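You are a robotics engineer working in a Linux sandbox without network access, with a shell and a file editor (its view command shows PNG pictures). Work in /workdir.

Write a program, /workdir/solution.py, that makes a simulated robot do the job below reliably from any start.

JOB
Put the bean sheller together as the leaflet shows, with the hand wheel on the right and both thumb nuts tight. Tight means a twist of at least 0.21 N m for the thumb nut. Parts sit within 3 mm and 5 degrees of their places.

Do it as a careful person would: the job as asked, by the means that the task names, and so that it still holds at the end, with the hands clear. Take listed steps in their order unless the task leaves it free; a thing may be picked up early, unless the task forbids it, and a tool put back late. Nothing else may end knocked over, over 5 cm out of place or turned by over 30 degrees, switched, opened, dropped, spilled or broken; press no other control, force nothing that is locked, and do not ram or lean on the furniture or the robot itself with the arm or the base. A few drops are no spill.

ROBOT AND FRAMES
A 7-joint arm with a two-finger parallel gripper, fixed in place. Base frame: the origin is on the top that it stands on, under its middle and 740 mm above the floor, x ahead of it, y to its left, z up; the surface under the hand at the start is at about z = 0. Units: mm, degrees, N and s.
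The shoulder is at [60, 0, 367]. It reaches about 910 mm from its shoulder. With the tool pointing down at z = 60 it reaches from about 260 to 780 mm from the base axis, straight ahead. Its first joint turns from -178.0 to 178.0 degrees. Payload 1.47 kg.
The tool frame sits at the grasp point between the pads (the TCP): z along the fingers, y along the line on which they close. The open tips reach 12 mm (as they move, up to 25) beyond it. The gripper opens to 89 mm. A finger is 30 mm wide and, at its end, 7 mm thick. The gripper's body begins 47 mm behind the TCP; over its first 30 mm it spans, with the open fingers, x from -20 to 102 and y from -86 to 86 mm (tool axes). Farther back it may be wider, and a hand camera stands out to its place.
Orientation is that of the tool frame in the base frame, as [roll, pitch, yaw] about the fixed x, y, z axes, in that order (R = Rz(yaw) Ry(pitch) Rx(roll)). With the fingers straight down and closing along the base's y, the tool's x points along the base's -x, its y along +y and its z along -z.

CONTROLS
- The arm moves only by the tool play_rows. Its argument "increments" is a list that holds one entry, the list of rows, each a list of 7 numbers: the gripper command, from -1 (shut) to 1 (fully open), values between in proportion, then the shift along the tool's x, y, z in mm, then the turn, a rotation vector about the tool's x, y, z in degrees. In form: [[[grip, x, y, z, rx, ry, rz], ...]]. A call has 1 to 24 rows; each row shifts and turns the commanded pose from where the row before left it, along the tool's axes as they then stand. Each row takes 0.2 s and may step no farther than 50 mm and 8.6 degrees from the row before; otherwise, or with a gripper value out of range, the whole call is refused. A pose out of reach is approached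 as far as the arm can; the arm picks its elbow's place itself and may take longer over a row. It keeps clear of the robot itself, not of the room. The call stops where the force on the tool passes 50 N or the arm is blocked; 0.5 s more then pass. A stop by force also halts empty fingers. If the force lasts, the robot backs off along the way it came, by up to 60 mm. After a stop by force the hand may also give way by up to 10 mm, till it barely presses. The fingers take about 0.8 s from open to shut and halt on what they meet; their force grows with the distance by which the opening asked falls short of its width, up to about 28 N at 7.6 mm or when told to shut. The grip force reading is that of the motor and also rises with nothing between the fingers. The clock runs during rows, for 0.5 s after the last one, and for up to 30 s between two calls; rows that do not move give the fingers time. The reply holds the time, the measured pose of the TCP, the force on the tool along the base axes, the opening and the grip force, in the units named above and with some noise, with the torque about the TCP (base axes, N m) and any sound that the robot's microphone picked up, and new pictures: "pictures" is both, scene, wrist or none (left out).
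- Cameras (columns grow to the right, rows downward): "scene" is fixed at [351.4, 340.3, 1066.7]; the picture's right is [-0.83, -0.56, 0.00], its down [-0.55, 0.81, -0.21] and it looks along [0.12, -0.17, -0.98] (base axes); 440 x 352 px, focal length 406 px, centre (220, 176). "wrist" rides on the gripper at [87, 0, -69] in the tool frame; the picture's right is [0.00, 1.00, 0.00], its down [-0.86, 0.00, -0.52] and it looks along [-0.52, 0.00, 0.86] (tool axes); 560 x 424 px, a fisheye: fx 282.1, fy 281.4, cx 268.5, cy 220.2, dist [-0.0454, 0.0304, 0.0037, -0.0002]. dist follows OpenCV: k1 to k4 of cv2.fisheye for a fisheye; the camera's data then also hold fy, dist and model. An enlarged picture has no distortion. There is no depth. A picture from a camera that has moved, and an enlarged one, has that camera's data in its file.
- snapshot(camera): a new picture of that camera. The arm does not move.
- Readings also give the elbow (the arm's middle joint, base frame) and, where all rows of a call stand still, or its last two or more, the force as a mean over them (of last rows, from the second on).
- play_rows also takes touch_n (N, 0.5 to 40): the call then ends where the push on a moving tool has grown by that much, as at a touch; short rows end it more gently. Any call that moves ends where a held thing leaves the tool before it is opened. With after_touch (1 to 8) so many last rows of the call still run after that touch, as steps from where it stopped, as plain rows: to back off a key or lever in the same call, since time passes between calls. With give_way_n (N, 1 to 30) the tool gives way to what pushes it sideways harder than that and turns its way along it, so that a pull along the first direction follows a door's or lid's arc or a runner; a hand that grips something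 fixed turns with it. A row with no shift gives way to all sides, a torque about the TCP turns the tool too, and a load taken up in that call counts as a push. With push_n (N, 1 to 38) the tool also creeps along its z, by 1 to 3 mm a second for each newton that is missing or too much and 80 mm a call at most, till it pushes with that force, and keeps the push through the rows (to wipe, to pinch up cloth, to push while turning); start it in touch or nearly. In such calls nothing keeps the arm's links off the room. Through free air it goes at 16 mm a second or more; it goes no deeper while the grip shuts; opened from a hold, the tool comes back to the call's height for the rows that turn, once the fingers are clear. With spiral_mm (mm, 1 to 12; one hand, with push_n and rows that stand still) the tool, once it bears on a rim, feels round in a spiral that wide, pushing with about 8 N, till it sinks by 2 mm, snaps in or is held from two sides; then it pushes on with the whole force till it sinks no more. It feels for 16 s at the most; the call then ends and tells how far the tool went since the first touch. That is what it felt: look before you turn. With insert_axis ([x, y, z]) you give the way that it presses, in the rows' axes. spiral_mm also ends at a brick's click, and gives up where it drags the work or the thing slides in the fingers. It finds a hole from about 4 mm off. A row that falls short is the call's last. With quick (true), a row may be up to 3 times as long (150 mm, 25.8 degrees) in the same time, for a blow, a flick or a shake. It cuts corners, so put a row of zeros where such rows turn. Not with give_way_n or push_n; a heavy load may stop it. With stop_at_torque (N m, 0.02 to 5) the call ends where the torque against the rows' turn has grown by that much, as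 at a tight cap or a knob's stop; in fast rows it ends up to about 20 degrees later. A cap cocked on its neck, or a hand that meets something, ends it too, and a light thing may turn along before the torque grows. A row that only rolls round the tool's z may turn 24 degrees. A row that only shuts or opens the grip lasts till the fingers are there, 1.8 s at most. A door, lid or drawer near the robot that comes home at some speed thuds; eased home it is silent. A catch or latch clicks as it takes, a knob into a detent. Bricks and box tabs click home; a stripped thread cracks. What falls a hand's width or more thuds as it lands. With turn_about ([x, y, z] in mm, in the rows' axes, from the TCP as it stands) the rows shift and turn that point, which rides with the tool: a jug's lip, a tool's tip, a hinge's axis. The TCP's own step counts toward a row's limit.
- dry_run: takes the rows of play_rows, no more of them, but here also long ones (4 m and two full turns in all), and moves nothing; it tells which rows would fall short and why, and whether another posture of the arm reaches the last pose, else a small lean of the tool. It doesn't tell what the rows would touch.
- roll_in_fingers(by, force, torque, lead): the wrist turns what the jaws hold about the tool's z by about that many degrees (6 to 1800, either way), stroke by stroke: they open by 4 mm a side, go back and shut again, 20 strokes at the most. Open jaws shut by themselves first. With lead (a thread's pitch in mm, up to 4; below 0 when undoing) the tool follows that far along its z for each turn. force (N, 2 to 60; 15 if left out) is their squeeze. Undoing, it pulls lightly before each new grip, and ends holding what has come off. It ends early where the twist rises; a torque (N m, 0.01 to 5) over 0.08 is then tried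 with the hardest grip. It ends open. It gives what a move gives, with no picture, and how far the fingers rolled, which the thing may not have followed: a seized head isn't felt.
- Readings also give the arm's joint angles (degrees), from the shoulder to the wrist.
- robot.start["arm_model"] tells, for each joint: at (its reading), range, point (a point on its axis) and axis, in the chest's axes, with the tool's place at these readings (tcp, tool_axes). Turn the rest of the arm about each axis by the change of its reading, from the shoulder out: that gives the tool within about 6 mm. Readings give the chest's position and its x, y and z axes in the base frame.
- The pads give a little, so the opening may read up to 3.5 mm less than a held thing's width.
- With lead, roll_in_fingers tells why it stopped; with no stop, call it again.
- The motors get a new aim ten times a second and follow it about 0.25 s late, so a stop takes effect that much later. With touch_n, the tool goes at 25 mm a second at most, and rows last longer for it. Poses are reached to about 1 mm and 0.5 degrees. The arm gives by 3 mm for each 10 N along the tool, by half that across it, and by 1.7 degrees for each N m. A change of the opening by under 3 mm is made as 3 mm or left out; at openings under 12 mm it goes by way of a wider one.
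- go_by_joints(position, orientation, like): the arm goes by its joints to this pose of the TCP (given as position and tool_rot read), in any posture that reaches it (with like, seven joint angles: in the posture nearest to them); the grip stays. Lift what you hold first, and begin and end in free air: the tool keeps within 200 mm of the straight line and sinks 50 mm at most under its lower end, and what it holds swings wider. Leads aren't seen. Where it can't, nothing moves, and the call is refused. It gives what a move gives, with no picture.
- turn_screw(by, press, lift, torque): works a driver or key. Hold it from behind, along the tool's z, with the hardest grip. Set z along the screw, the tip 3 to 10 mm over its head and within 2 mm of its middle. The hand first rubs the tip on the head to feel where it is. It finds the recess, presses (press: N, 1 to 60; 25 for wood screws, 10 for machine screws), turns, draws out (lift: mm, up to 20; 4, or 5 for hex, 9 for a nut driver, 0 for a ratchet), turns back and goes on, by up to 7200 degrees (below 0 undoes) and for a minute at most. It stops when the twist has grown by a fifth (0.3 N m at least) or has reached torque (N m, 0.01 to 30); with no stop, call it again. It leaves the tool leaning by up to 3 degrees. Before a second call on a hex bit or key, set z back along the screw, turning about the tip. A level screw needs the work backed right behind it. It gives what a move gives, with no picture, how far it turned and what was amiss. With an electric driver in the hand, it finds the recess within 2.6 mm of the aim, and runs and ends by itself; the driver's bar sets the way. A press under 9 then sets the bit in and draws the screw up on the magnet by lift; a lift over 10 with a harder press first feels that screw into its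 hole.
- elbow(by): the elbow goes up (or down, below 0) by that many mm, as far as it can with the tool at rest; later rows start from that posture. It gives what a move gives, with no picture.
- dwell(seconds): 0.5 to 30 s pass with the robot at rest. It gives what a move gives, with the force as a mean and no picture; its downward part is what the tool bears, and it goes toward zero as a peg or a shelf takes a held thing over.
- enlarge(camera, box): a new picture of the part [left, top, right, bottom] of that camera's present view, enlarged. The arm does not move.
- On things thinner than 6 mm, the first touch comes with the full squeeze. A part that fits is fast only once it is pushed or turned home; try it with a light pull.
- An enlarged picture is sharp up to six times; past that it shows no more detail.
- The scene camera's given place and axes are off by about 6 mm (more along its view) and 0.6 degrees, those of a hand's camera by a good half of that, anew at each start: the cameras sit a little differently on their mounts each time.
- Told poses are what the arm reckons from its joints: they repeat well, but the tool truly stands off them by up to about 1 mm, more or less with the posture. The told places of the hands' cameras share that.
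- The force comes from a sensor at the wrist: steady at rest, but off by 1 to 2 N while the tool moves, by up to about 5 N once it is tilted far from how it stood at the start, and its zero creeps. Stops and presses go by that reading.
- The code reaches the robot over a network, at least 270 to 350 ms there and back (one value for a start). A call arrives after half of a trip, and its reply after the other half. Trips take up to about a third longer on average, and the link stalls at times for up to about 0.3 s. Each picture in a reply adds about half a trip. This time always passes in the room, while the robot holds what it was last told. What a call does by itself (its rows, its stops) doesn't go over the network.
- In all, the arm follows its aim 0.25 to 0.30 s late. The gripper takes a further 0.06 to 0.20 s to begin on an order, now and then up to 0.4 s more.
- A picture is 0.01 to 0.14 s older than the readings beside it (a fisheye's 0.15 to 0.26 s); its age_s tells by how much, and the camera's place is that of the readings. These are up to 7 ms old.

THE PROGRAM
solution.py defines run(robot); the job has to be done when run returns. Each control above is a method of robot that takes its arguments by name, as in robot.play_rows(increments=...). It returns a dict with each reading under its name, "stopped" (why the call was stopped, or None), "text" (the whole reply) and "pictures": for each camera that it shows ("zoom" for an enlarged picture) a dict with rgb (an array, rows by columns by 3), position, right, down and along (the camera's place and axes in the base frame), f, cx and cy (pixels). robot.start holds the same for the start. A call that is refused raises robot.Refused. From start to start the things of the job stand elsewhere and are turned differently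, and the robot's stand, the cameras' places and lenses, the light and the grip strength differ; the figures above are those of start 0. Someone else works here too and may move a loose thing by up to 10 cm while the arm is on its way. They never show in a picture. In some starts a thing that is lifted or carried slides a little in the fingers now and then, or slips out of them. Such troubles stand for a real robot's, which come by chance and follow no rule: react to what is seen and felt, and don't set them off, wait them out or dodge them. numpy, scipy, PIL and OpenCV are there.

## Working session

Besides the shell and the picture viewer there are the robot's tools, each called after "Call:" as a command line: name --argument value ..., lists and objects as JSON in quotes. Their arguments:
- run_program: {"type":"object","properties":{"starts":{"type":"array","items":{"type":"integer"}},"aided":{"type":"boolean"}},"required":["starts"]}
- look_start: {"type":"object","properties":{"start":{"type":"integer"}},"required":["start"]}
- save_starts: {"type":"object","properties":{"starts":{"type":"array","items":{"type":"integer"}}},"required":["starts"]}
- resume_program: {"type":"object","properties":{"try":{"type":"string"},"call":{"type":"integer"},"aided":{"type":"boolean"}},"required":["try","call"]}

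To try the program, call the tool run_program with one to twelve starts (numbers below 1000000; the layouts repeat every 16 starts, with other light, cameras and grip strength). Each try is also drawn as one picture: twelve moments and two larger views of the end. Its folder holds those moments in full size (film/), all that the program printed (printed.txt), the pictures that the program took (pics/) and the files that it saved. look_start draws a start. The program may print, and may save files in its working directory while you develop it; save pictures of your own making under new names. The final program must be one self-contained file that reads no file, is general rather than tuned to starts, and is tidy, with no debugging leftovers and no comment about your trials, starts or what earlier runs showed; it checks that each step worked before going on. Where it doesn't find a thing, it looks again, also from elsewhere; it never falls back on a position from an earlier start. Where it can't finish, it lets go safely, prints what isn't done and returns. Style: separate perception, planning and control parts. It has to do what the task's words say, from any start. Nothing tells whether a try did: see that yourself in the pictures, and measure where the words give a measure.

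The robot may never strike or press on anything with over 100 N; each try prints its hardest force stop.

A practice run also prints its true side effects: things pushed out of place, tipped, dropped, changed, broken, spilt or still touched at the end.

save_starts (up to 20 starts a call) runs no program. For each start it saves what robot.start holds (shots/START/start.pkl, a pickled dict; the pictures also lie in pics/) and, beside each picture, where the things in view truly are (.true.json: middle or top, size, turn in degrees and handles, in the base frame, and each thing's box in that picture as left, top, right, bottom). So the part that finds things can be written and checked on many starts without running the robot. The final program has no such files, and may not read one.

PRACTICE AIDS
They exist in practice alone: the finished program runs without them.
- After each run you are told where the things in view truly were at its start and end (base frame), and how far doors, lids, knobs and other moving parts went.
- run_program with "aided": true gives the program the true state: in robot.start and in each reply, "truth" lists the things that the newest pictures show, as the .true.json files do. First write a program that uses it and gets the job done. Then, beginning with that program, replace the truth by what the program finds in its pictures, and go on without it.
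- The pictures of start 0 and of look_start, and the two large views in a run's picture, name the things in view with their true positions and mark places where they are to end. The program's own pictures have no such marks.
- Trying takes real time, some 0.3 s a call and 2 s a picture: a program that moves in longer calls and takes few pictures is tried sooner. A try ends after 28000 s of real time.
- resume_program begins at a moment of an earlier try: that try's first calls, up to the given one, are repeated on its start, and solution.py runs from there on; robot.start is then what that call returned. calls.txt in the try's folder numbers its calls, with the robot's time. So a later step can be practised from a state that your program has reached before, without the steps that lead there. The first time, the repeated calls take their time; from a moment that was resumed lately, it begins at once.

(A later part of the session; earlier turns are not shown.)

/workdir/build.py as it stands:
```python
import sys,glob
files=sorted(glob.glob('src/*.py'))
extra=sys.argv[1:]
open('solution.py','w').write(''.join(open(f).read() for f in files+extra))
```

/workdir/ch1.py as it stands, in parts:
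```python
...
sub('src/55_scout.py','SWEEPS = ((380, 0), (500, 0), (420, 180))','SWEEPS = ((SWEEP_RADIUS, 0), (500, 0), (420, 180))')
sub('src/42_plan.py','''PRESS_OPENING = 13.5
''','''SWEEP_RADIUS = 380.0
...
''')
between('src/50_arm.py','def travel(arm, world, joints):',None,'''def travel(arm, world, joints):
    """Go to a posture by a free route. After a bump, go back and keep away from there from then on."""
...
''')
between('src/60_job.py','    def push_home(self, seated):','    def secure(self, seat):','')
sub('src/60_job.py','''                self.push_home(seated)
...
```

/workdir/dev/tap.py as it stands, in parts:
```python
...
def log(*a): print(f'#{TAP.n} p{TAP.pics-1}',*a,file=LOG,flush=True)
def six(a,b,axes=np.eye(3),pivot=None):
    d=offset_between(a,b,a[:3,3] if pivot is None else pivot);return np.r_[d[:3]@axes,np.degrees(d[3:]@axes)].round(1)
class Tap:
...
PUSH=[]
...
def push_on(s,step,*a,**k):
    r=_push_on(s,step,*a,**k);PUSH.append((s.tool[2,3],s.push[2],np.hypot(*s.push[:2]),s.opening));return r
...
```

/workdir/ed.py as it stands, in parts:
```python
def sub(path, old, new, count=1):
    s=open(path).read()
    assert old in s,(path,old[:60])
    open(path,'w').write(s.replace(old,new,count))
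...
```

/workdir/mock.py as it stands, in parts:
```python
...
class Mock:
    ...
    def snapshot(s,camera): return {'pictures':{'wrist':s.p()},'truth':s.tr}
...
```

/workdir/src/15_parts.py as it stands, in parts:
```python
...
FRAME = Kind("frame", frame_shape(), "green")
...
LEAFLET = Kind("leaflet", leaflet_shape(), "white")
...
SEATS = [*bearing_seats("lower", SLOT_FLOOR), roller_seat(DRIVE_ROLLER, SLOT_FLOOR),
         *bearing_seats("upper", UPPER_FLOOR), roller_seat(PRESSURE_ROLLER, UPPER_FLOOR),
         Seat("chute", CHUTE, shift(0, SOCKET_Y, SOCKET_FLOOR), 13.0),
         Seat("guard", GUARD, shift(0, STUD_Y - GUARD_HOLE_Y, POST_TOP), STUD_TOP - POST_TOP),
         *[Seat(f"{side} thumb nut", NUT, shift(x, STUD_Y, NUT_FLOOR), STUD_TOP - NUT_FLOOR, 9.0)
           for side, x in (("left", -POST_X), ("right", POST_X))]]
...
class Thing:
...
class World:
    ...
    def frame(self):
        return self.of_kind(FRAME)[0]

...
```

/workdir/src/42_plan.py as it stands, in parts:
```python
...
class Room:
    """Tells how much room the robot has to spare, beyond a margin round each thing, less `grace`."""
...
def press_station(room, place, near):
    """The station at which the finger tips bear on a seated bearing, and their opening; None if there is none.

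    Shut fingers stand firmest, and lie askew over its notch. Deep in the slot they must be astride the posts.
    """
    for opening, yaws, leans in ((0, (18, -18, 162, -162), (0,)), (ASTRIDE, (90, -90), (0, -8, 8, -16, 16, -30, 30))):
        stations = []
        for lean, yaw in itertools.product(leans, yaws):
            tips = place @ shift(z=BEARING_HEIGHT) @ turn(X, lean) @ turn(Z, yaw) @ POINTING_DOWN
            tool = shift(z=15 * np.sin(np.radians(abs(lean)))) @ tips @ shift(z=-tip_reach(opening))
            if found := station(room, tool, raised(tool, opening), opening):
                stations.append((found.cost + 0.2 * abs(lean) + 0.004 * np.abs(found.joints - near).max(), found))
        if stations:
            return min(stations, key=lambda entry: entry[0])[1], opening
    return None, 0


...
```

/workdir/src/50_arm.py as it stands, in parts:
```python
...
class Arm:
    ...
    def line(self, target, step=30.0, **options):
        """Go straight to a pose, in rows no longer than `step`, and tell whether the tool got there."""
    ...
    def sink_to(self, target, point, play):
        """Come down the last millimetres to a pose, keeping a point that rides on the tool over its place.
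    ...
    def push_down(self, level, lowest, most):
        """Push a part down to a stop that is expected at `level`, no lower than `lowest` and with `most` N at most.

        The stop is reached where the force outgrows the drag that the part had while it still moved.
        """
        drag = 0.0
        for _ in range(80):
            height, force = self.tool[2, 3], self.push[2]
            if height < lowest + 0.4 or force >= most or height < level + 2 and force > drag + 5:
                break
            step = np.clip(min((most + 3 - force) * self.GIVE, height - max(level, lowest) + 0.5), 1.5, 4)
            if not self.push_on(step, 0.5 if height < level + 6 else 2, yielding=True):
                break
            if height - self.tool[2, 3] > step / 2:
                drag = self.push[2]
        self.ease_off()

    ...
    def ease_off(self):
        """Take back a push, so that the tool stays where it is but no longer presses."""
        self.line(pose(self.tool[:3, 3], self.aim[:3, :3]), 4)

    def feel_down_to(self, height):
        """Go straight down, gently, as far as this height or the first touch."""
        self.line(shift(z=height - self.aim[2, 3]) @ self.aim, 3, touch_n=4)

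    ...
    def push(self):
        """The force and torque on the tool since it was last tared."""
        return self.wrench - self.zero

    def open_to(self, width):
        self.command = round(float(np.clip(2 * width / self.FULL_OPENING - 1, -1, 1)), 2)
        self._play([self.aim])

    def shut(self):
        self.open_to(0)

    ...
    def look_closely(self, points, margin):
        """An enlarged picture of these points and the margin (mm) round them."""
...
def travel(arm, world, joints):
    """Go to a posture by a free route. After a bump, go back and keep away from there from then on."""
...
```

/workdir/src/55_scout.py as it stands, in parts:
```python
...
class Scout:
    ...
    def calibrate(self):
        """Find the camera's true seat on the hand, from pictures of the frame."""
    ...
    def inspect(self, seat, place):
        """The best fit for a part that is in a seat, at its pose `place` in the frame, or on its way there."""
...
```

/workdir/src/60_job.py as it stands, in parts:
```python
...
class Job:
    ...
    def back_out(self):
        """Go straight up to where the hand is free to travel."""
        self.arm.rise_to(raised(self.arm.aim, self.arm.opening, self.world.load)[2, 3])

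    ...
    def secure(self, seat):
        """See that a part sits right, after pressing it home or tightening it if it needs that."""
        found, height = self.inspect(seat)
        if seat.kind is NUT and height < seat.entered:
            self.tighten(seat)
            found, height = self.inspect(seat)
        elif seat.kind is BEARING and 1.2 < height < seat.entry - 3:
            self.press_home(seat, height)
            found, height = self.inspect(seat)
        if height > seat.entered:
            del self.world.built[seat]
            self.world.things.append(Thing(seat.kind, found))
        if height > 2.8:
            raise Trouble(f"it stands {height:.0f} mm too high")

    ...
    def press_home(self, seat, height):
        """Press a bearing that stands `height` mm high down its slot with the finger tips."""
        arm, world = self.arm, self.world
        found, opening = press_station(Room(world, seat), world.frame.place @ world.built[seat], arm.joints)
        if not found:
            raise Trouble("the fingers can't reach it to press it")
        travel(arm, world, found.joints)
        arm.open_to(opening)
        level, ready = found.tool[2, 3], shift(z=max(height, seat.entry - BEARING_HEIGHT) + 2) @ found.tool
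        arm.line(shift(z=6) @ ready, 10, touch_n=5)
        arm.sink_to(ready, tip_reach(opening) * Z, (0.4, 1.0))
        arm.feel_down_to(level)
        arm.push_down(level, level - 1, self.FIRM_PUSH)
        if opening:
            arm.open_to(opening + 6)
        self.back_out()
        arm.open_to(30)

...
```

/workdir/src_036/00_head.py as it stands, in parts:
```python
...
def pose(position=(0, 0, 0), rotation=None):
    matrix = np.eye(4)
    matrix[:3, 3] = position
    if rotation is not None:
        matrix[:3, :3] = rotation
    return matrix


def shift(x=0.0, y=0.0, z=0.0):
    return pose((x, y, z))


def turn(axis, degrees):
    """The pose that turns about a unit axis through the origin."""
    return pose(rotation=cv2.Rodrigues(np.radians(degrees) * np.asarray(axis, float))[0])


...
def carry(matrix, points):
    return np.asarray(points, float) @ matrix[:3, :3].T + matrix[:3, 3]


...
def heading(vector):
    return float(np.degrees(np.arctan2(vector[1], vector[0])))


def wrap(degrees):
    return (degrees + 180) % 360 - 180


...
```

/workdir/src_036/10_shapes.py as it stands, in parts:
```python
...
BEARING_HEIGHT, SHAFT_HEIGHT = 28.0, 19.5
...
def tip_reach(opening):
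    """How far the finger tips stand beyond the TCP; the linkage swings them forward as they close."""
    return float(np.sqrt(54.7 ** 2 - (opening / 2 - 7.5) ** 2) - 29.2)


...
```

```bash
cd /workdir && cat > dev/e9.py <<'EOF'


def run(robot):
    global TAP
    robot.start['pictures']=robot.snapshot(camera='wrist')['pictures']
    TAP=Tap(robot);job=Job(TAP);arm,w=job.arm,job.world
    try:
        arm.command=round(2*13.5/88.8-1,2)
        w.things=[Thing(FRAME,shift(316,-117)@turn(Z,-142)),Thing(LEAFLET,shift(530,-292)@turn(Z,-135))]
        for s in SEATS[:5]: w.built[s]=s.place
        arm.open_to(20);job.back_out();arm.open_to(30)
        job.scout.calibrate()
        for seat in (SEATS[4],SEATS[3]):
            found,h=job.inspect(seat)
            st,o=press_station(Room(w,seat),w.frame.place@w.built[seat],arm.joints)
            travel(arm,w,st.joints);arm.shut()
            base=st.tool@turn(Z,0);F=w.frame.place
            y0=wrap(heading(base[:3,1])-heading(F[:3,1]));sg=np.sign(wrap(2*y0));log('yaw',y0)
            for extra,dy in ((0,0),(0,1),(0,-1),(10,0),(10,-1.5),(18,-1),(-18,0)) if seat is SEATS[4] else ((0,0),(10,-1),(18,-1)):
                T=pose(F[:3,1]*dy)@base@turn(Z,-sg*extra);level=T[2,3]
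                arm.line(shift(z=12)@T,10)
                arm.sink_to(shift(z=2)@T,tip_reach(0)*Z,(0.4,1.0))
                PUSH.clear()
                for i in range(16):
                    if arm.push[2]>30 or arm.tool[2,3]<level-3.5 or not arm.push_on(1.5 if arm.push[2]<8 else 2.5,.5,yielding=True): break
                log('press',round(wrap(heading(T[:3,1])-heading(F[:3,1]))),dy,' '.join(f'{z-level:.1f}:{f:.0f}({a:.0f})' for z,f,a,_ in PUSH),sorted({round(p[3]) for p in PUSH}),six(base,arm.tool,F[:3,:3])[:2])
                if extra==0 and dy==0: arm.look_closely(carry(T,[tip_reach(0)*Z]),28)
                arm.ease_off();arm.line(shift(z=12)@T,3,touch_n=8)
            job.back_out();arm.open_to(30);job.inspect(seat)
    except Exception: log(traceback.format_exc()[-1500:])
    log('END')
EOF
python3 build.py dev/tap.py dev/e9.py
```

```text
(no output)
```

Call:
resume_program --try "036_start219" --call 480

```text
start 219: the program ran to its end; ended at 1099 s after 264 calls; force stops 1, the hardest at 120 N; side effects: none; picture: runs/040_start219/film.png
truly, at the start (base frame, mm): sheller frame middle [316.0, -117.0, 63.0], turned -142.0 degrees; roller bearing middle [620.0, 33.0, 14.0], turned -177.0 degrees; roller bearing middle [246.0, -9.0, 14.0], turned 15.0 degrees; roller bearing middle [238.0, 127.0, 14.0], turned -165.0 degrees; roller bearing middle [518.0, -37.0, 14.0], turned -159.0 degrees; drive roller middle [90.0, -204.0, 36.0], turned -124.0 degrees; pressure roller middle [154.0, -237.0, 36.0], turned -124.0 degrees; feed chute middle [474.0, 123.0, 37.0], turned 115.0 degrees; finger guard middle [698.0, 117.0, 18.0], turned -129.0 degrees; thumb nut middle [176.0, -360.0, 9.0], turned 177.0 degrees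; thumb nut middle [135.0, -426.0, 9.0], turned -176.0 degrees
truly, at the end (base frame, mm): sheller frame middle [316.0, -117.0, 63.0], turned -142.0 degrees; roller bearing middle [275.0, -162.0, 58.0], turned 38.0 degrees; roller bearing middle [275.0, -162.0, 86.0], turned 38.0 degrees; roller bearing middle [370.0, -88.0, 86.0], turned 38.0 degrees; roller bearing middle [369.0, -88.0, 58.0], turned -142.0 degrees; drive roller middle [315.0, -131.0, 63.0], turned -142.0 degrees; pressure roller middle [154.0, -237.0, 36.0], turned -124.0 degrees; feed chute middle [474.0, 123.0, 37.0], turned 115.0 degrees; finger guard middle [698.0, 117.0, 18.0], turned -129.0 degrees; thumb nut middle [176.0, -360.0, 9.0], turned 177.0 degrees; thumb nut middle [135.0, -426.0, 9.0], turned -176.0 degrees; sheller leaflet middle [530.0, -292.0, 133.0], turned -135.0 degrees; roller rest middle [124.0, -217.0, 20.0], turned -124.0 degrees
```

```bash
cd /workdir; cp final_036.py solution.py; grep -vE "measure|SWING|sink_to" runs/040_start219/log.txt | cut -c1-260
```

```text
#12 p2   calibrate [-1.4 -0.7 -4.1 -0.1 -0.2 -0.1]
#16 p4   inspect [ 0.4  0.5  0.3  0.1  0.6 -0. ] 0.94 []
#18 p4 yaw -162.00000519172738
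#37 p4 press -162 0 -0.2:-0(0) -0.7:3(1) -0.8:6(3) -0.9:12(5) -0.9:16(5) -1.0:25(7) -1.0:30(8) [0] [-0.5 -0. ]
#60 p5 press -162 1 1.7:-0(1) -0.3:0(0) -0.7:3(1) -0.7:6(2) -0.8:12(5) -0.8:17(5) -1.0:25(7) -1.0:31(9) [0] [-0.4  0.9]
#86 p5 press -162 -1 0.3:0(0) -0.8:2(1) -0.8:6(3) -0.9:8(3) -0.9:17(5) -1.0:23(7) -1.1:31(8) [0] [-0.4 -0.8]
#107 p5 press -152 0 1.2:0(0) 0.2:0(0) -0.6:3(1) -0.6:6(3) -0.6:12(5) -0.7:17(5) -0.7:26(8) -0.7:31(8) [0] [-0.6  0.2]
#128 p5 press -152 -1.5 0.9:0(0) 0.0:0(0) -0.6:3(1) -0.6:6(2) -0.6:13(5) -0.7:17(5) -0.7:26(7) -0.8:31(8) [0] [-0.5 -1.7]
#149 p5 press -144 -1 0.4:0(0) -0.8:3(0) -0.8:6(2) -0.8:12(5) -0.9:17(4) -0.9:27(8) -0.9:31(8) [0] [-0.3 -1.2]
#172 p5 press -180 0 1.4:0(0) -0.4:0(0) -1.5:1(0) -2.5:2(1) -3.2:4(2) -3.2:8(1) -3.3:15(4) -3.3:24(6) -3.4:30(7) -3.4:38(9) [0] [-1.   1.1]
#179 p7   inspect [ 0.4  0.4  0.9 -0.3 -0.   0.1] 0.86 []
#183 p9   inspect [-0.2  0.3  0.2  0.1  0.2  0.4] 0.9 []
#185 p9 yaw -162.0000396747879
#205 p9 press -162 0 1.1:0(0) -0.8:0(0) -1.4:1(0) -1.5:6(2) -1.5:12(5) -1.5:16(6) -1.5:21(7) -1.6:29(8) -1.6:33(8) [0] [-0.  -0.3]
#234 p10 press -152 -1 1.1:0(0) 0.3:0(0) -1.3:2(0) -1.3:6(2) -1.4:9(3) -1.4:17(6) -1.4:21(7) -1.5:29(9) -1.5:33(9) [0] [ 0.1 -1.6]
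#256 p10 press -144 -1 -0.3:1(0) -1.5:1(1) -1.5:6(3) -1.6:9(4) -1.6:17(6) -1.6:22(7) -1.7:29(9) -1.7:34(9) [0] [-0.2 -1. ]
#263 p12   inspect [-0.1  0.1  0.2 -0.2 -0.3  0.3] 0.84 []
#263 p12 END
```

```bash
cd /workdir && python3 - <<'EOF'
from ed import *
sub('src/42_plan.py','(18, -18, 162, -162)','(22, -22, 158, -158)')
sub('src/50_arm.py','height < level + 2 and force > drag + 5','height < level + 1.5 and force > drag + 5')
sub('src/60_job.py','1.2 < height < seat.entry - 3','1.5 < height < seat.entry - 3')
sub('src/60_job.py','''        level, ready = found.tool[2, 3], shift(z=max(height, seat.entry - BEARING_HEIGHT) + 2) @ found.tool
''','''        lowest, ready = found.tool[2, 3] - 3, shift(z=max(height, seat.entry - BEARING_HEIGHT) + 2) @ found.tool
''')
sub('src/60_job.py','''        arm.feel_down_to(level)
        arm.push_down(level, level - 1, self.FIRM_PUSH)
''','''        arm.feel_down_to(lowest)
        arm.push_down(arm.tool[2, 3] - height, lowest, self.FIRM_PUSH)
''')
EOF
sed -n '/def slide_in/,/def inspect/p;/def press_home/,/# Tightening/p' src/60_job.py; timeout 400 python3 u6.py | cut -d' ' -f1-22 | cut -c1-130; python3 build.py dev/tap.py
```

```text
    def slide_in(self, seat, place, aside):
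        """Push a bearing into its slot, `aside` mm along the frame from where the pictures put that.

        Its flanges have half a millimetre of play on the posts. One that lands on a post stalls and bears
        off the middle; the result then is False, with the offset to try next.
        """
        arm, frame = self.arm, self.world.frame.place
        seated, mouth = self.seated_tool(shift(aside) @ place), carry(frame @ place, seat.entry * Z)
        arm.sink_to(shift(z=seat.entry - 2) @ seated, self.world.load.place[:3, 3], (0.25, 0.7))
        arm.tare(readings=3)
        depths, levers, stalled = [0.0] * 3, [], False
        while depths[-1] < 11 and len(levers) < 25 and not stalled:
            arm.push_on(1.5, 0.5)
            depths.append(seated[2, 3] + seat.entry - arm.tool[2, 3])
            levers.append(arm.lever(mouth) @ frame[:3, 0])
            stalled = arm.push[2] > self.FIRM_PUSH or arm.push[2] > 27 and depths[-1] - depths[-4] < 0.45
        arm.ease_off()
        if not stalled:
            self.scout.measure_load()
            seated = self.seated_tool(place)
            if arm.tool[2, 3] - seated[2, 3] < seat.entered:
                deepest = deepest_push(Room(self.world), seated, self.world.load)
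                arm.push_down(seated[2, 3], seated[2, 3] + deepest, self.FIRM_PUSH)
                return True, aside
        return False, np.clip(aside + np.clip(0.09 * np.mean(levers[-4:]), -0.5, 0.5), -1.5, 1.5)

    def secure(self, seat):
        """See that a part sits right, after pressing it home or tightening it if it needs that."""
        found, height = self.inspect(seat)
        if seat.kind is NUT and height < seat.entered:
            self.tighten(seat)
            found, height = self.inspect(seat)
        elif seat.kind is BEARING and 1.5 < height < seat.entry - 3:
            self.press_home(seat, height)
            found, height = self.inspect(seat)
        if height > seat.entered:
            del self.world.built[seat]
            self.world.things.append(Thing(seat.kind, found))
        if height > 2.8:
            raise Trouble(f"it stands {height:.0f} mm too high")

    def inspect(self, seat):
    def press_home(self, seat, height):
        """Press a bearing that stands `height` mm high down its slot with the finger tips."""
        arm, world = self.arm, self.world
        found, opening = press_station(Room(world, seat), world.frame.place @ world.built[seat], arm.joints)
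        if not found:
            raise Trouble("the fingers can't reach it to press it")
        travel(arm, world, found.joints)
        arm.open_to(opening)
        lowest, ready = found.tool[2, 3] - 3, shift(z=max(height, seat.entry - BEARING_HEIGHT) + 2) @ found.tool
        arm.line(shift(z=6) @ ready, 10, touch_n=5)
        arm.sink_to(ready, tip_reach(opening) * Z, (0.4, 1.0))
        arm.feel_down_to(lowest)
        arm.push_down(arm.tool[2, 3] - height, lowest, self.FIRM_PUSH)
        if opening:
            arm.open_to(opening + 6)
        self.back_out()
        arm.open_to(30)

    # Tightening a nut
032_start182 0:w13.5 sp1.0 y90 t0 | 1:w13.5 sp1.1 y90 t0 | 3:w0 sp1.0 y22 t0 | 4:w0 sp1.0 y22 t0  edges
032_start183 0:w13.5 sp1.1 y-90 t0 | 3:w0 sp1.0 y-158 t0 | 4:w0 sp1.0 y-158 t0  edges [[-777, -635, -980, -169], [-779,
032_start184 0:w13.5 sp1.0 y-90 t0 | 1:w13.5 sp1.1 y-90 t0 | 3:w0 sp1.0 y-158 t0 | 4:w0 sp1.0 y-158 t0  edges
032_start185 1:w13.5 sp1.1 y90 t0 | 3:w0 sp1.0 y22 t0 | 4:w0 sp1.0 y22 t0  edges [[-789, -687, -733, -124], [-788,
032_start186 0:w13.5 sp1.1 y90 t0 | 1:w13.5 sp1.0 y90 t0 | 3:w0 sp1.0 y158 t0 | 4:w0 sp1.0 y158 t0  edges
032_start187 0:w13.5 sp1.0 y-90 t0 | 1:w13.5 sp1.1 y-90 t0 | 3:w0 sp1.0 y-22 t0  edges [[-962, -687, -738, -124], [-792,
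032_start188 0:w13.5 sp1.0 y-90 t0 | 1:w13.5 sp1.1 y-90 t0 | 3:w0 sp1.0 y-22 t0 | 4:w0 sp1.0 y22 t0  edges
032_start189 0:w13.5 sp1.0 y-90 t0 | 1:w13.5 sp1.1 y-90 t0 | 3:w0 sp0.9 y22 t0 | 4:w0 sp1.0 y-22 t0  edges
034_start200 0:w13.5 sp1.1 y-90 t0 | 1:w13.5 sp1.0 y-90 t0 | 3:w0 sp1.0 y-158 t0 | 4:w0 sp1.0 y-158 t0  edges
034_start201 0:w13.5 sp1.1 y90 t0 | 1:w13.5 sp1.0 y90 t0 | 3:w0 sp1.0 y22 t0 | 4:w0 sp1.0 y22 t0  edges
034_start202 0:w13.5 sp1.0 y90 t0 | 1:w13.5 sp1.1 y90 t0 | 3:w0 sp1.0 y158 t0  edges [[-563, -632, -979, -169], [-565,
034_start203 0:w13.5 sp1.1 y-90 t0 | 1:w13.5 sp1.1 y-90 t0 | 4:w0 sp1.0 y-22 t0  edges [[-904, -682, -733, -123], [-590,
034_start204 0:w13.5 sp1.1 y-90 t0 | 1:w13.5 sp1.1 y-90 t0 | 3:w0 sp1.0 y-22 t0 | 4:w0 sp1.0 y22 t0  edges
034_start206 0:w13.5 sp1.0 y-90 t0  edges [[-120, -1001, -688, -831], [-1000, -688, -832, -120], [-118, -1000, -687, -830], [-118,
034_start207 0:w13.5 sp1.1 y90 t0 | 1:w13.5 sp1.1 y90 t0 | 3:w0 sp1.0 y158 t0 | 4:w0 sp1.0 y158 t0  edges
034_start209 0:w13.5 sp1.0 y-90 t0 | 1:w13.5 sp1.1 y-90 t0 | 3:w0 sp1.0 y-22 t0 | 4:w0 sp1.0 y-22 t0  edges
035_start205 0:w13.5 sp1.0 y-90 t0 | 1:w13.5 sp1.1 y-90 t0 | 3:w0 sp1.0 y22 t0 | 4:w0 sp1.0 y-22 t0  edges
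035_start208 0:w13.5 sp1.0 y-90 t0 | 3:w0 sp1.0 y-158 t0 | 4:w0 sp1.0 y-158 t0  edges [[-557, -682, -1032, -123], [-557,
035_start210 0:w13.5 sp1.0 y-90 t0 | 1:w13.5 sp1.1 y-90 t0 | 3:w0 sp1.0 y-22 t0 | 4:w0 sp1.0 y-22 t0  edges
035_start211 0:w13.5 sp1.0 y-90 t0 | 3:w0 sp1.0 y-158 t0 | 4:w0 sp1.0 y-158 t0  edges [[-124, -1000, -684, -436], [-1000,
035_start212 1:w13.5 sp1.1 y-90 t0 | 4:w0 sp1.0 y-22 t0  edges [[-566, -682, -1032, -122], [-566, -682, -1032, -122], [-563, -682,
035_start213 0:w13.5 sp1.0 y90 t16 | 1:w13.5 sp1.1 y90 t0 | 4:w0 sp1.0 y158 t0  edges [[-786, -682, -830, -123], [-572,
035_start214 0:w13.5 sp1.0 y90 t0 | 1:w13.5 sp1.1 y90 t0 | 3:w0 sp1.0 y22 t0  edges [[-120, -1000, -684, -436], [-121,
035_start215 0:w13.5 sp1.0 y-90 t0 | 1:w13.5 sp1.1 y-90 t0 | 3:w0 sp1.0 y-158 t0 | 4:w0 sp1.0 y-158 t0  edges
```

Call:
run_program --starts '[219,227,17,228,229,230,231,232]' --aided false

```text
start 219: the program ran to its end; ended at 1265 s after 805 calls; force stops 0; side effects: none; picture: runs/041_start219/film.png
truly, at the start (base frame, mm): sheller frame middle [316.0, -117.0, 63.0], turned -142.0 degrees; roller bearing middle [620.0, 33.0, 14.0], turned -177.0 degrees; roller bearing middle [246.0, -9.0, 14.0], turned 15.0 degrees; roller bearing middle [238.0, 127.0, 14.0], turned -165.0 degrees; roller bearing middle [518.0, -37.0, 14.0], turned -159.0 degrees; drive roller middle [90.0, -204.0, 36.0], turned -124.0 degrees; pressure roller middle [154.0, -237.0, 36.0], turned -124.0 degrees; feed chute middle [474.0, 123.0, 37.0], turned 115.0 degrees; finger guard middle [698.0, 117.0, 18.0], turned -129.0 degrees; thumb nut middle [176.0, -360.0, 9.0], turned 177.0 degrees; thumb nut middle [135.0, -426.0, 9.0], turned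 -176.0 degrees
truly, at the end (base frame, mm): sheller frame middle [316.0, -117.0, 63.0], turned -142.0 degrees; roller bearing middle [275.0, -162.0, 86.0], turned 38.0 degrees; roller bearing middle [369.0, -88.0, 86.0], turned 38.0 degrees; drive roller middle [316.0, -130.0, 63.0], turned -142.0 degrees; pressure roller middle [322.0, -126.0, 91.0], turned -142.0 degrees; feed chute middle [298.0, -94.0, 51.0], turned 38.0 degrees; finger guard middle [323.0, -128.0, 119.0], turned -142.0 degrees; thumb nut middle [381.0, -103.0, 122.0], turned -3.0 degrees; thumb nut middle [286.0, -177.0, 122.0], turned 42.0 degrees; roller rest middle [125.0, -218.0, 20.0], turned -124.0 degrees; sheller leaflet middle [530.0, -292.0, 133.0], turned -135.0 degrees
chute: the fingers missed the chute
The bean sheller is assembled and both thumb nuts are tight.

start 227: the program ran to its end; ended at 1995 s after 1193 calls; force stops 0; side effects: none; picture: runs/041_start227/film.png
truly, at the start (base frame, mm): sheller frame middle [289.0, -175.0, 63.0], turned -96.0 degrees; roller bearing middle [548.0, 128.0, 14.0], turned -4.0 degrees; roller bearing middle [401.0, 79.0, 14.0], turned -133.0 degrees; roller bearing middle [412.0, 235.0, 14.0], turned -138.0 degrees; roller bearing middle [424.0, 163.0, 14.0], turned -177.0 degrees; drive roller middle [183.0, -394.0, 36.0], turned -94.0 degrees; pressure roller middle [255.0, -391.0, 36.0], turned -94.0 degrees; feed chute middle [263.0, 148.0, 37.0], turned 51.0 degrees; finger guard middle [530.0, 258.0, 18.0], turned 53.0 degrees; thumb nut middle [413.0, -275.0, 9.0], turned -123.0 degrees; thumb nut middle [459.0, -442.0, 9.0], turned 2.0 degrees; roller rest middle [219.0, -389.0, 20.0],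 turned -94.0 degrees; sheller leaflet middle [576.0, -150.0, 133.0], turned -90.0 degrees; onion powder jar middle [374.0, -726.0, 41.0], turned -83.0 degrees; celery salt jar middle [294.0, -726.0, 41.0], turned -93.0 degrees
truly, at the end (base frame, mm): sheller frame middle [289.0, -175.0, 63.0], turned -96.0 degrees; roller bearing middle [292.0, -236.0, 86.0], turned -96.0 degrees; drive roller middle [298.0, -183.0, 63.0], turned -96.0 degrees; feed chute middle [258.0, -172.0, 51.0], turned 84.0 degrees; finger guard middle [301.0, -177.0, 119.0], turned -96.0 degrees; thumb nut middle [324.0, -119.0, 122.0], turned 106.0 degrees; thumb nut middle [311.0, -238.0, 122.0], turned 142.0 degrees; roller rest middle [218.0, -389.0, 20.0], turned -94.0 degrees; sheller leaflet middle [576.0, -150.0, 133.0], turned -90.0 degrees
chute: the chute slipped out of the fingers
left thumb nut: the thumb nut slipped out of the fingers
right thumb nut: the fingers missed the thumb nut
right thumb nut: the thumb nut slipped out of the fingers
right thumb nut: the thumb nut slipped out of the fingers
The bean sheller is assembled and both thumb nuts are tight.

start 17: the program ran to its end; ended at 1595 s after 994 calls; force stops 0; side effects: none; picture: runs/041_start17/film.png
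truly, at the start (base frame, mm): sheller frame middle [316.0, 246.0, 63.0], turned -69.0 degrees; roller bearing middle [147.0, 248.0, 14.0], turned 61.0 degrees; roller bearing middle [328.0, 618.0, 14.0], turned -85.0 degrees; roller bearing middle [192.0, 432.0, 14.0], turned -94.0 degrees; drive roller middle [266.0, -93.0, 36.0], turned -78.0 degrees; pressure roller middle [335.0, -70.0, 36.0], turned -78.0 degrees; feed chute middle [212.0, 584.0, 37.0], turned 102.0 degrees; finger guard middle [344.0, 484.0, 18.0], turned 31.0 degrees; thumb nut middle [323.0, 34.0, 9.0], turned -4.0 degrees; thumb nut middle [446.0, -122.0, 9.0], turned -17.0 degrees; sheller leaflet middle [526.0, 169.0, 133.0], turned -90.0 degrees; roller rest middle [299.0, -78.0, 20.0], turned -78.0 degrees
truly, at the end (base frame, mm): sheller frame middle [316.0, 246.0, 63.0], turned -69.0 degrees; roller bearing middle [304.0, 306.0, 86.0], turned -70.0 degrees; roller bearing middle [304.0, 306.0, 58.0], turned -69.0 degrees; drive roller middle [329.0, 242.0, 63.0], turned -69.0 degrees; feed chute middle [288.0, 236.0, 51.0], turned 111.0 degrees; finger guard middle [328.0, 250.0, 119.0], turned -69.0 degrees; thumb nut middle [365.0, 201.0, 122.0], turned -119.0 degrees; thumb nut middle [322.0, 313.0, 122.0], turned 116.0 degrees; sheller leaflet middle [526.0, 169.0, 133.0], turned -90.0 degrees; roller rest middle [299.0, -78.0, 20.0], turned -78.0 degrees
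right thumb nut: the thumb nut does not go in
The bean sheller is assembled and both thumb nuts are tight.

start 228: the program ran to its end; ended at 1542 s after 944 calls; force stops 0; side effects: none; picture: runs/041_start228/film.png
truly, at the start (base frame, mm): sheller frame middle [507.0, 80.0, 63.0], turned -160.0 degrees; roller bearing middle [745.0, 120.0, 14.0], turned 107.0 degrees; roller bearing middle [636.0, 26.0, 14.0], turned -126.0 degrees; roller bearing middle [453.0, 200.0, 14.0], turned -29.0 degrees; roller bearing middle [543.0, 381.0, 14.0], turned -77.0 degrees; drive roller middle [251.0, 23.0, 22.0], turned 31.0 degrees; pressure roller middle [404.0, -124.0, 36.0], turned -138.0 degrees; feed chute middle [642.0, 297.0, 37.0], turned 175.0 degrees; finger guard middle [836.0, 271.0, 18.0], turned -62.0 degrees; thumb nut middle [535.0, -90.0, 9.0], turned -165.0 degrees; thumb nut middle [491.0, -218.0, 9.0], turned 114.0 degrees; roller rest middle [380.0, -97.0, 20.0], turned -138.0 degrees; sheller leaflet middle [723.0, -98.0, 133.0], turned -137.0 degrees
truly, at the end (base frame, mm): sheller frame middle [508.0, 80.0, 63.0], turned -160.0 degrees; roller bearing middle [567.0, 91.0, 58.0], turned 20.0 degrees; roller bearing middle [455.0, 50.0, 86.0], turned -160.0 degrees; roller bearing middle [568.0, 91.0, 86.0], turned -160.0 degrees; roller bearing middle [455.0, 50.0, 58.0], turned -160.0 degrees; drive roller middle [503.0, 67.0, 63.0], turned -160.0 degrees; pressure roller middle [511.0, 70.0, 91.0], turned 20.0 degrees; feed chute middle [497.0, 108.0, 51.0], turned 19.0 degrees; finger guard middle [512.0, 69.0, 119.0], turned -160.0 degrees; thumb nut middle [574.0, 73.0, 122.0], turned 8.0 degrees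; thumb nut middle [461.0, 32.0, 122.0], turned 114.0 degrees; roller rest middle [380.0, -97.0, 20.0], turned -138.0 degrees; sheller leaflet middle [723.0, -98.0, 133.0], turned -137.0 degrees
right thumb nut: the thumb nut slipped out of the fingers
The bean sheller is assembled and both thumb nuts are tight.

start 229: the program ran to its end; ended at 1539 s after 985 calls; force stops 0; side effects: none; picture: runs/041_start229/film.png
truly, at the start (base frame, mm): sheller frame middle [291.0, 4.0, 63.0], turned 41.0 degrees; roller bearing middle [461.0, 26.0, 14.0], turned 88.0 degrees; roller bearing middle [591.0, -17.0, 14.0], turned 82.0 degrees; roller bearing middle [640.0, 245.0, 14.0], turned 71.0 degrees; roller bearing middle [486.0, 114.0, 14.0], turned 5.0 degrees; drive roller middle [127.0, -178.0, 21.0], turned -119.0 degrees; pressure roller middle [252.0, -222.0, 36.0], turned -130.0 degrees; feed chute middle [543.0, 226.0, 37.0], turned 62.0 degrees; finger guard middle [788.0, 12.0, 18.0], turned 110.0 degrees; thumb nut middle [382.0, -184.0, 9.0], turned 52.0 degrees; thumb nut middle [367.0, -357.0, 9.0], turned 8.0 degrees; sheller leaflet middle [600.0, -215.0, 133.0], turned -137.0 degrees; roller rest middle [225.0, -199.0, 20.0], turned -130.0 degrees
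truly, at the end (base frame, mm): sheller frame middle [291.0, 4.0, 63.0], turned 41.0 degrees; roller bearing middle [239.0, -27.0, 58.0], turned 41.0 degrees; roller bearing middle [239.0, -27.0, 86.0], turned -139.0 degrees; roller bearing middle [330.0, 51.0, 58.0], turned 41.0 degrees; roller bearing middle [330.0, 51.0, 86.0], turned -139.0 degrees; drive roller middle [291.0, 17.0, 63.0], turned 41.0 degrees; pressure roller middle [284.0, 11.0, 91.0], turned 41.0 degrees; feed chute middle [311.0, -19.0, 51.0], turned 41.0 degrees; finger guard middle [283.0, 14.0, 119.0], turned 41.0 degrees; thumb nut middle [226.0, -13.0, 122.0], turned -103.0 degrees; thumb nut middle [317.0, 66.0, 122.0], turned -21.0 degrees; roller rest middle [225.0, -199.0, 20.0], turned -130.0 degrees; sheller leaflet middle [600.0, -215.0, 133.0], turned -137.0 degrees
left upper bearing: it is not in its place
left upper bearing: it stands 17 mm too high
The bean sheller is assembled and both thumb nuts are tight.

start 230: the program ran to its end; ended at 1646 s after 1004 calls; force stops 0; side effects: none; picture: runs/041_start230/film.png
truly, at the start (base frame, mm): sheller frame middle [289.0, -132.0, 63.0], turned 93.0 degrees; roller bearing middle [359.0, 305.0, 14.0], turned 40.0 degrees; roller bearing middle [396.0, 64.0, 14.0], turned -57.0 degrees; roller bearing middle [279.0, 25.0, 14.0], turned 108.0 degrees; roller bearing middle [200.0, 139.0, 14.0], turned -155.0 degrees; drive roller middle [185.0, -364.0, 36.0], turned -118.0 degrees; pressure roller middle [252.0, -391.0, 36.0], turned -118.0 degrees; feed chute middle [307.0, 211.0, 37.0], turned -5.0 degrees; finger guard middle [489.0, 257.0, 18.0], turned 73.0 degrees; thumb nut middle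 [398.0, -166.0, 9.0], turned 46.0 degrees; thumb nut middle [393.0, -417.0, 9.0], turned -147.0 degrees
truly, at the end (base frame, mm): sheller frame middle [289.0, -132.0, 63.0], turned 93.0 degrees; roller bearing middle [282.0, -193.0, 86.0], turned -87.0 degrees; roller bearing middle [282.0, -192.0, 58.0], turned -87.0 degrees; roller bearing middle [276.0, -73.0, 58.0], turned 93.0 degrees; roller bearing middle [276.0, -73.0, 86.0], turned -87.0 degrees; drive roller middle [278.0, -125.0, 63.0], turned 93.0 degrees; pressure roller middle [278.0, -132.0, 91.0], turned -87.0 degrees; feed chute middle [319.0, -131.0, 51.0], turned -87.0 degrees; finger guard middle [276.0, -132.0, 119.0], turned 93.0 degrees; thumb nut middle [256.0, -74.0, 122.0], turned 25.0 degrees; thumb nut middle [262.0, -194.0, 122.0], turned 106.0 degrees; sheller leaflet middle [565.0, -175.0, 133.0], turned -89.0 degrees; roller rest middle [217.0, -372.0, 20.0], turned -119.0 degrees
right lower bearing: the fingers missed the bearing
drive roller: the drive roller slipped out of the fingers
drive roller: the drive roller slipped out of the fingers
The bean sheller is assembled and both thumb nuts are tight.

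start 231: the program ran to its end; ended at 1586 s after 971 calls; force stops 0; side effects: none; picture: runs/041_start231/film.png
truly, at the start (base frame, mm): sheller frame middle [451.0, 140.0, 63.0], turned 8.0 degrees; roller bearing middle [653.0, 212.0, 14.0], turned 165.0 degrees; roller bearing middle [624.0, 275.0, 14.0], turned 57.0 degrees; roller bearing middle [498.0, -19.0, 14.0], turned -123.0 degrees; roller bearing middle [502.0, 392.0, 14.0], turned 90.0 degrees; drive roller middle [253.0, -77.0, 36.0], turned -138.0 degrees; pressure roller middle [308.0, -125.0, 36.0], turned -138.0 degrees; feed chute middle [564.0, 315.0, 37.0], turned -179.0 degrees; finger guard middle [880.0, 162.0, 18.0], turned 175.0 degrees; thumb nut middle [382.0, -27.0, 9.0], turned -100.0 degrees; thumb nut middle [375.0, -152.0, 9.0], turned -75.0 degrees; sheller leaflet middle [657.0, -90.0, 133.0], turned -135.0 degrees
truly, at the end (base frame, mm): sheller frame middle [451.0, 140.0, 63.0], turned 8.0 degrees; roller bearing middle [510.0, 158.0, 86.0], turned 8.0 degrees; roller bearing middle [510.0, 158.0, 58.0], turned -173.0 degrees; drive roller middle [458.0, 151.0, 63.0], turned 8.0 degrees; pressure roller middle [450.0, 150.0, 91.0], turned -172.0 degrees; feed chute middle [456.0, 110.0, 51.0], turned -173.0 degrees; finger guard middle [449.0, 152.0, 119.0], turned 8.0 degrees; thumb nut middle [388.0, 162.0, 122.0], turned -110.0 degrees; thumb nut middle [507.0, 177.0, 122.0], turned -170.0 degrees; sheller leaflet middle [657.0, -90.0, 133.0], turned -135.0 degrees; roller rest middle [284.0, -98.0, 20.0], turned -138.0 degrees
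left lower bearing: the fingers missed the bearing
left lower bearing: the bearing slipped out of the fingers
The bean sheller is assembled and both thumb nuts are tight.

start 232: the program ran to its end; ended at 1392 s after 848 calls; force stops 0; side effects: none; picture: runs/041_start232/film.png
truly, at the start (base frame, mm): sheller frame middle [286.0, 217.0, 63.0], turned -6.0 degrees; roller bearing middle [408.0, 576.0, 14.0], turned 69.0 degrees; roller bearing middle [303.0, 613.0, 14.0], turned -179.0 degrees; roller bearing middle [440.0, 259.0, 14.0], turned -116.0 degrees; roller bearing middle [238.0, 453.0, 14.0], turned 98.0 degrees; drive roller middle [190.0, -13.0, 22.0], turned 94.0 degrees; pressure roller middle [314.0, -46.0, 36.0], turned -93.0 degrees; feed chute middle [268.0, 373.0, 37.0], turned -129.0 degrees; finger guard middle [417.0, 484.0, 18.0], turned -151.0 degrees; thumb nut middle [343.0, 95.0, 9.0], turned -128.0 degrees; thumb nut middle [464.0, -57.0, 9.0], turned -95.0 degrees
truly, at the end (base frame, mm): sheller frame middle [286.0, 217.0, 63.0], turned -6.0 degrees; drive roller middle [294.0, 226.0, 63.0], turned -6.0 degrees; feed chute middle [283.0, 188.0, 51.0], turned 175.0 degrees; finger guard middle [288.0, 230.0, 119.0], turned -5.0 degrees; thumb nut middle [229.0, 252.0, 122.0], turned 18.0 degrees; thumb nut middle [348.0, 241.0, 122.0], turned 68.0 degrees; sheller leaflet middle [576.0, 200.0, 133.0], turned -90.0 degrees; roller rest middle [279.0, -45.0, 20.0], turned -93.0 degrees
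right lower bearing: the bearing slipped out of the fingers
The bean sheller is assembled and both thumb nuts are tight.
```

```bash
cd /workdir; python3 build.py; for r in runs/041_*; do echo "== $r"; grep -E "push_down|press_home|STOP.*limit|TROUBLE in (pick|bring|fill)|EXCEPTION|END|draw_up|REFUSED" $r/log.txt | cut -c1-170; done
```

```text
== runs/041_start17
#180 p36   push_down 18.9:21(2) 15.3:21(1) 11.6:21(1) 6.9:21(1) 3.7:21(1) 0.1:23(2) 0.1:28(4) w [19]
#260 p45   push_down 14.7:17(2) 10.9:17(1) 7.4:17(1) 2.8:16(0) 0.2:18(1) 0.1:22(2) 0.1:27(4) w [19]
#375 p65   push_down 13.4:14(7) 9.0:13(5) 5.0:13(3) 1.1:13(3) 0.5:13(2) 0.5:17(4) 0.5:21(4) w [19]
#463 p77   push_down 18.7:9(4) 18.6:19(8) 14.6:20(7) 11.3:19(5) 7.0:19(4) w [19]
#487 p79   push_down 6.8:11(5) 6.5:20(7) 2.1:19(6) -0.0:19(5) -0.1:21(4) -0.1:25(5) w [0]
#489 p79   press_home
#716 p114   draw_up 0.36 260
#851 p129  TROUBLE in bring the thumb nut does not go in
#987 p150   draw_up 0.36 260
#994 p152 END 1594.7 cpu 126 MB 449
== runs/041_start219
#168 p36   push_down 14.0:20(2) 10.8:21(2) 6.3:20(2) 2.3:20(1) 0.4:23(1) 0.3:27(2) 0.3:30(3) w [19]
#244 p45   push_down 0.5:24(2) 0.5:28(3) -1.5:27(1) -1.5:30(1) -3.5:29(2) -3.6:32(2) -4.0:38(4) w [19]
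#346 p62   push_down 12.9:27(5) 8.0:28(6) 4.9:28(4) 1.2:27(3) -0.7:28(3) -1.3:29(3) -1.4:35(5) w [19]
#404 p71   push_down 17.7:10(4) 15.9:17(4) 11.2:16(4) 7.6:15(3) 5.8:16(3) w [19]
#428 p73   push_down 5.3:12(5) 2.9:16(5) 0.5:20(6) 0.3:22(6) 0.2:25(6) 0.2:29(6) w [0]
#430 p73   press_home
#480 p85  TROUBLE in pick the fingers missed the chute
#480 p85  TROUBLE in bring the fingers missed the chute
#705 p127   draw_up 0.35 260
#798 p137   draw_up 0.34 260
#805 p139 END 1265.1 cpu 62 MB 414
== runs/041_start227
#163 p34   push_down 19.2:23(2) 15.6:23(2) 11.3:23(1) 7.5:23(2) 2.8:23(1) 0.3:24(1) 0.1:31(4) w [19]
#238 p43   push_down 15.5:19(1) 11.0:19(1) 7.4:18(1) 3.3:19(1) 0.5:22(1) 0.5:25(2) 0.3:29(3) w [19]
#355 p60   push_down 11.4:28(5) 7.5:28(5) 4.2:28(4) 0.2:28(3) -1.2:27(2) -1.7:30(2) -1.8:33(3) w [19]
#418 p69   push_down 17.0:9(5) 16.9:20(9) 15.8:26(9) 11.7:25(7) 7.3:24(5) w [19]
#441 p71   push_down 6.8:13(6) 6.6:24(9) 3.2:24(7) 0.1:28(8) 0.1:30(7) -0.0:35(8) w [0]
#443 p71   press_home
#492 p83  TROUBLE in pick the chute slipped out of the fingers
#492 p83  TROUBLE in bring the chute slipped out of the fingers
#674 p124  TROUBLE in bring the thumb nut slipped out of the fingers
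#833 p152   draw_up 0.34 260
#849 p156  TROUBLE in pick the fingers missed the thumb nut
#849 p156  TROUBLE in bring the fingers missed the thumb nut
#909 p174  TROUBLE in pick the thumb nut slipped out of the fingers
#909 p174  TROUBLE in bring the thumb nut slipped out of the fingers
#973 p193  TROUBLE in bring the thumb nut slipped out of the fingers
#1186 p226   draw_up 0.39 260
#1193 p228 END 1994.7 cpu 123 MB 411
== runs/041_start228
#217 p40   push_down -0.3:26(1) -0.3:28(3) -2.1:30(4) -2.7:30(2) -4.2:30(2) -4.2:33(3) -4.3:35(4) w [19]
#292 p49   push_down 8.4:14(1) 5.3:13(1) 0.9:13(1) -0.3:14(1) -2.5:13(1) -3.2:14(1) -3.2:20(3) w [19]
#392 p66   push_down 7.8:16(4) 3.8:16(3) 0.4:16(3) -0.7:17(3) -0.8:20(4) -0.8:22(4) -0.8:25(4) w [19]
#456 p75   push_down 19.5:11(5) 19.4:21(9) 18.3:26(8) 14.9:26(6) 10.8:25(4) 8.7:25(3) w [19]
#481 p77   push_down 8.1:10(4) 8.1:20(9) 7.5:26(9) 4.6:28(8) 0.9:27(7) 0.8:29(6) 0.7:32(6) w [0]
#483 p77   press_home
#701 p113   draw_up 0.37 260
#721 p118  TROUBLE in bring the thumb nut slipped out of the fingers
#937 p153   draw_up 0.34 260
#944 p155 END 1541.6 cpu 83 MB 451
== runs/041_start229
#186 p39   push_down 7.3:19(1) 3.4:19(1) -0.1:20(2) -0.1:25(1) -1.9:27(2) -3.0:29(2) -5.4:22(1) w [19]
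#257 p48   push_down 17.0:20(1) 12.5:20(2) 9.6:20(1) 4.9:20(2) 1.1:19(2) 0.7:23(2) 0.7:27(3) w [19]
#362 p65   push_down 5.0:26(1) 1.8:29(1) -0.4:30(2) -2.3:26(3) -3.0:31(2) -4.2:31(3) -8.3:24(4) w [19]
#440 p84   push_down 17.7:10(2) 16.7:22(4) 14.0:29(12) 11.6:31(8) 11.5:47(10) w [0]
#442 p84   press_home
#518 p101   push_down 16.3:13(1) 15.8:26(2) 12.5:28(2) 8.9:28(3) 4.0:28(2) -0.1:27(2) -0.3:35(3) w [0]
#520 p101   press_home
#582 p110   push_down 18.0:10(4) 16.6:18(7) 12.3:17(6) 8.6:17(5) 4.6:17(3) w [19]
#604 p112   push_down 4.3:13(5) 2.2:17(5) 0.3:19(5) 0.3:22(5) 0.2:24(5) w [0]
#606 p112   press_home
#733 p141    REFUSED go_by_joints it found no way there; nothing moved
#874 p146   draw_up 0.39 110
#977 p156   draw_up 0.36 260
#984 p158 END 1538.8 cpu 75 MB 435
== runs/041_start230
#232 p47   push_down 19.7:22(2) 16.2:21(2) 11.6:22(2) 7.7:21(2) 3.9:21(1) 0.4:22(1) 0.4:28(3) w [19]
#249 p51  TROUBLE in pick the fingers missed the bearing
#249 p51  TROUBLE in bring the fingers missed the bearing
#357 p74   push_down 19.2:14(1) 15.4:14(1) 10.8:14(1) 7.3:14(1) 2.8:14(1) 0.7:15(1) 0.7:23(3) w [19]
#374 p78  TROUBLE in pick the drive roller slipped out of the fingers
#374 p78  TROUBLE in bring the drive roller slipped out of the fingers
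#433 p96  TROUBLE in pick the drive roller slipped out of the fingers
#433 p96  TROUBLE in bring the drive roller slipped out of the fingers
#598 p129   push_down 16.1:14(4) 12.3:14(4) 8.5:14(3) 4.2:14(2) 0.6:15(3) 0.6:18(3) 0.5:24(4) w [19]
#682 p141   push_down 18.1:14(5) 17.8:25(8) 14.6:24(6) 12.0:28(7) 7.9:28(6) 5.7:27(4) w [19]
#705 p143   push_down 5.8:13(5) 4.6:20(7) 1.2:21(6) -0.2:21(5) -0.7:23(5) -0.7:28(5) w [0]
#707 p143   press_home
#903 p177   draw_up 0.36 260
#997 p187   draw_up 0.43 260
#1004 p189 END 1645.8 cpu 139 MB 393
== runs/041_start231
#120 p34  TROUBLE in pick the fingers missed the bearing
#120 p34  TROUBLE in bring the fingers missed the bearing
#188 p54  TROUBLE in pick the bearing slipped out of the fingers
#188 p54  TROUBLE in bring the bearing slipped out of the fingers
#307 p79   push_down 15.6:14(1) 12.3:14(0) 7.7:14(1) 4.3:14(1) -0.0:15(1) -0.0:19(2) -0.0:21(2) w [19]
#393 p88   push_down 0.4:28(1) 0.4:30(2) -1.3:30(2) -2.8:30(2) -2.8:33(3) -3.0:35(3) -3.3:38(4) w [19]
#492 p105   push_down 14.8:21(7) 10.2:20(6) 6.3:19(3) 2.4:19(3) 0.1:20(2) 0.1:23(3) -0.1:27(4) w [19]
#537 p113    REFUSED go_by_joints it found no way there; nothing moved
#623 p118   push_down 16.4:10(5) 13.8:13(6) 9.7:12(4) w [19]
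#647 p120   push_down 9.7:9(4) 8.0:12(4) 4.4:12(5) 0.3:11(3) 0.1:15(4) -0.0:16(4) -0.0:20(5) w [0]
#649 p120   press_home
#860 p154   draw_up 0.38 260
#963 p164   draw_up 0.41 260
#970 p166 END 1586.0 cpu 98 MB 463
== runs/041_start232
#194 p45   push_down 19.2:13(2) 15.2:13(1) 11.7:14(0) 6.9:13(0) 3.5:13(1) 0.2:16(2) 0.2:23(3) w [19]
#215 p50  TROUBLE in bring the bearing slipped out of the fingers
#338 p75   push_down 4.2:15(2) 1.5:15(0) -1.0:15(0) -2.0:15(1) -2.9:18(3) -2.9:21(3) -2.9:27(5) w [19]
#439 p92   push_down 16.0:25(7) 12.0:24(5) 8.6:24(4) 4.1:24(3) 0.7:25(3) 0.7:28(4) 0.4:31(4) w [19]
#499 p101   push_down 17.0:9(4) 16.7:18(6) 12.3:17(4) 8.5:17(4) 5.5:17(4) w [19]
#527 p103   push_down 6.0:11(4) 4.5:16(5) 0.4:16(4) 0.4:20(5) 0.3:22(4) w [0]
#529 p103   press_home
#747 p138   draw_up 0.36 260
#841 p148   draw_up 0.35 260
#848 p150 END 1391.5 cpu 88 MB 461
```

```bash
cd /workdir; ls; wc -l solution.py; cp solution.py /tmp/sol_before.py; python3 build.py; cmp solution.py /tmp/sol_before.py && echo same; grep -n "tap\|open(" solution.py | head
```

```text
adddrop.py
b1.py
b2.py
build.py
c0.py
c1.py
c2.py
c3.py
calls.pkl
ch1.py
d0.py
d1.py
d2.py
d3.py
dev
dimfit.py
dimfit2.py
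drops.pkl
ds.py
e1.py
e2.py
e3.py
ed.py
final_036.py
k0.py
lg.sh
lib.py
log.txt
lst.py
mock.py
mont.py
o0.py
o1.py
o2.py
o3.py
old028
p1.py
p10.py
p11.py
p2.py
p3.py
p4.py
p5.py
p6.py
p7.py
p8.py
p9.py
pics
pv.py
q.py
q2.py
q3.py
q4.py
q5.py
replay.py
rp.py
rs.py
runs
s0.py
s1.py
shots
shots.pkl
solution.py
src
src_032
src_036
st.py
start0
states
states.pkl
t1.py
t2.py
t3.py
t4.py
t5.py
t6.py
t7.py
t8.py
t_find.py
u0.py
u1.py
u2.py
u3.py
u4.py
u5.py
u6.py
u7.py
v
v1.py
v2.py
v3.py
w1.py
w2.py
w3.py
w4.py
w5.py
2438 solution.py
same
```

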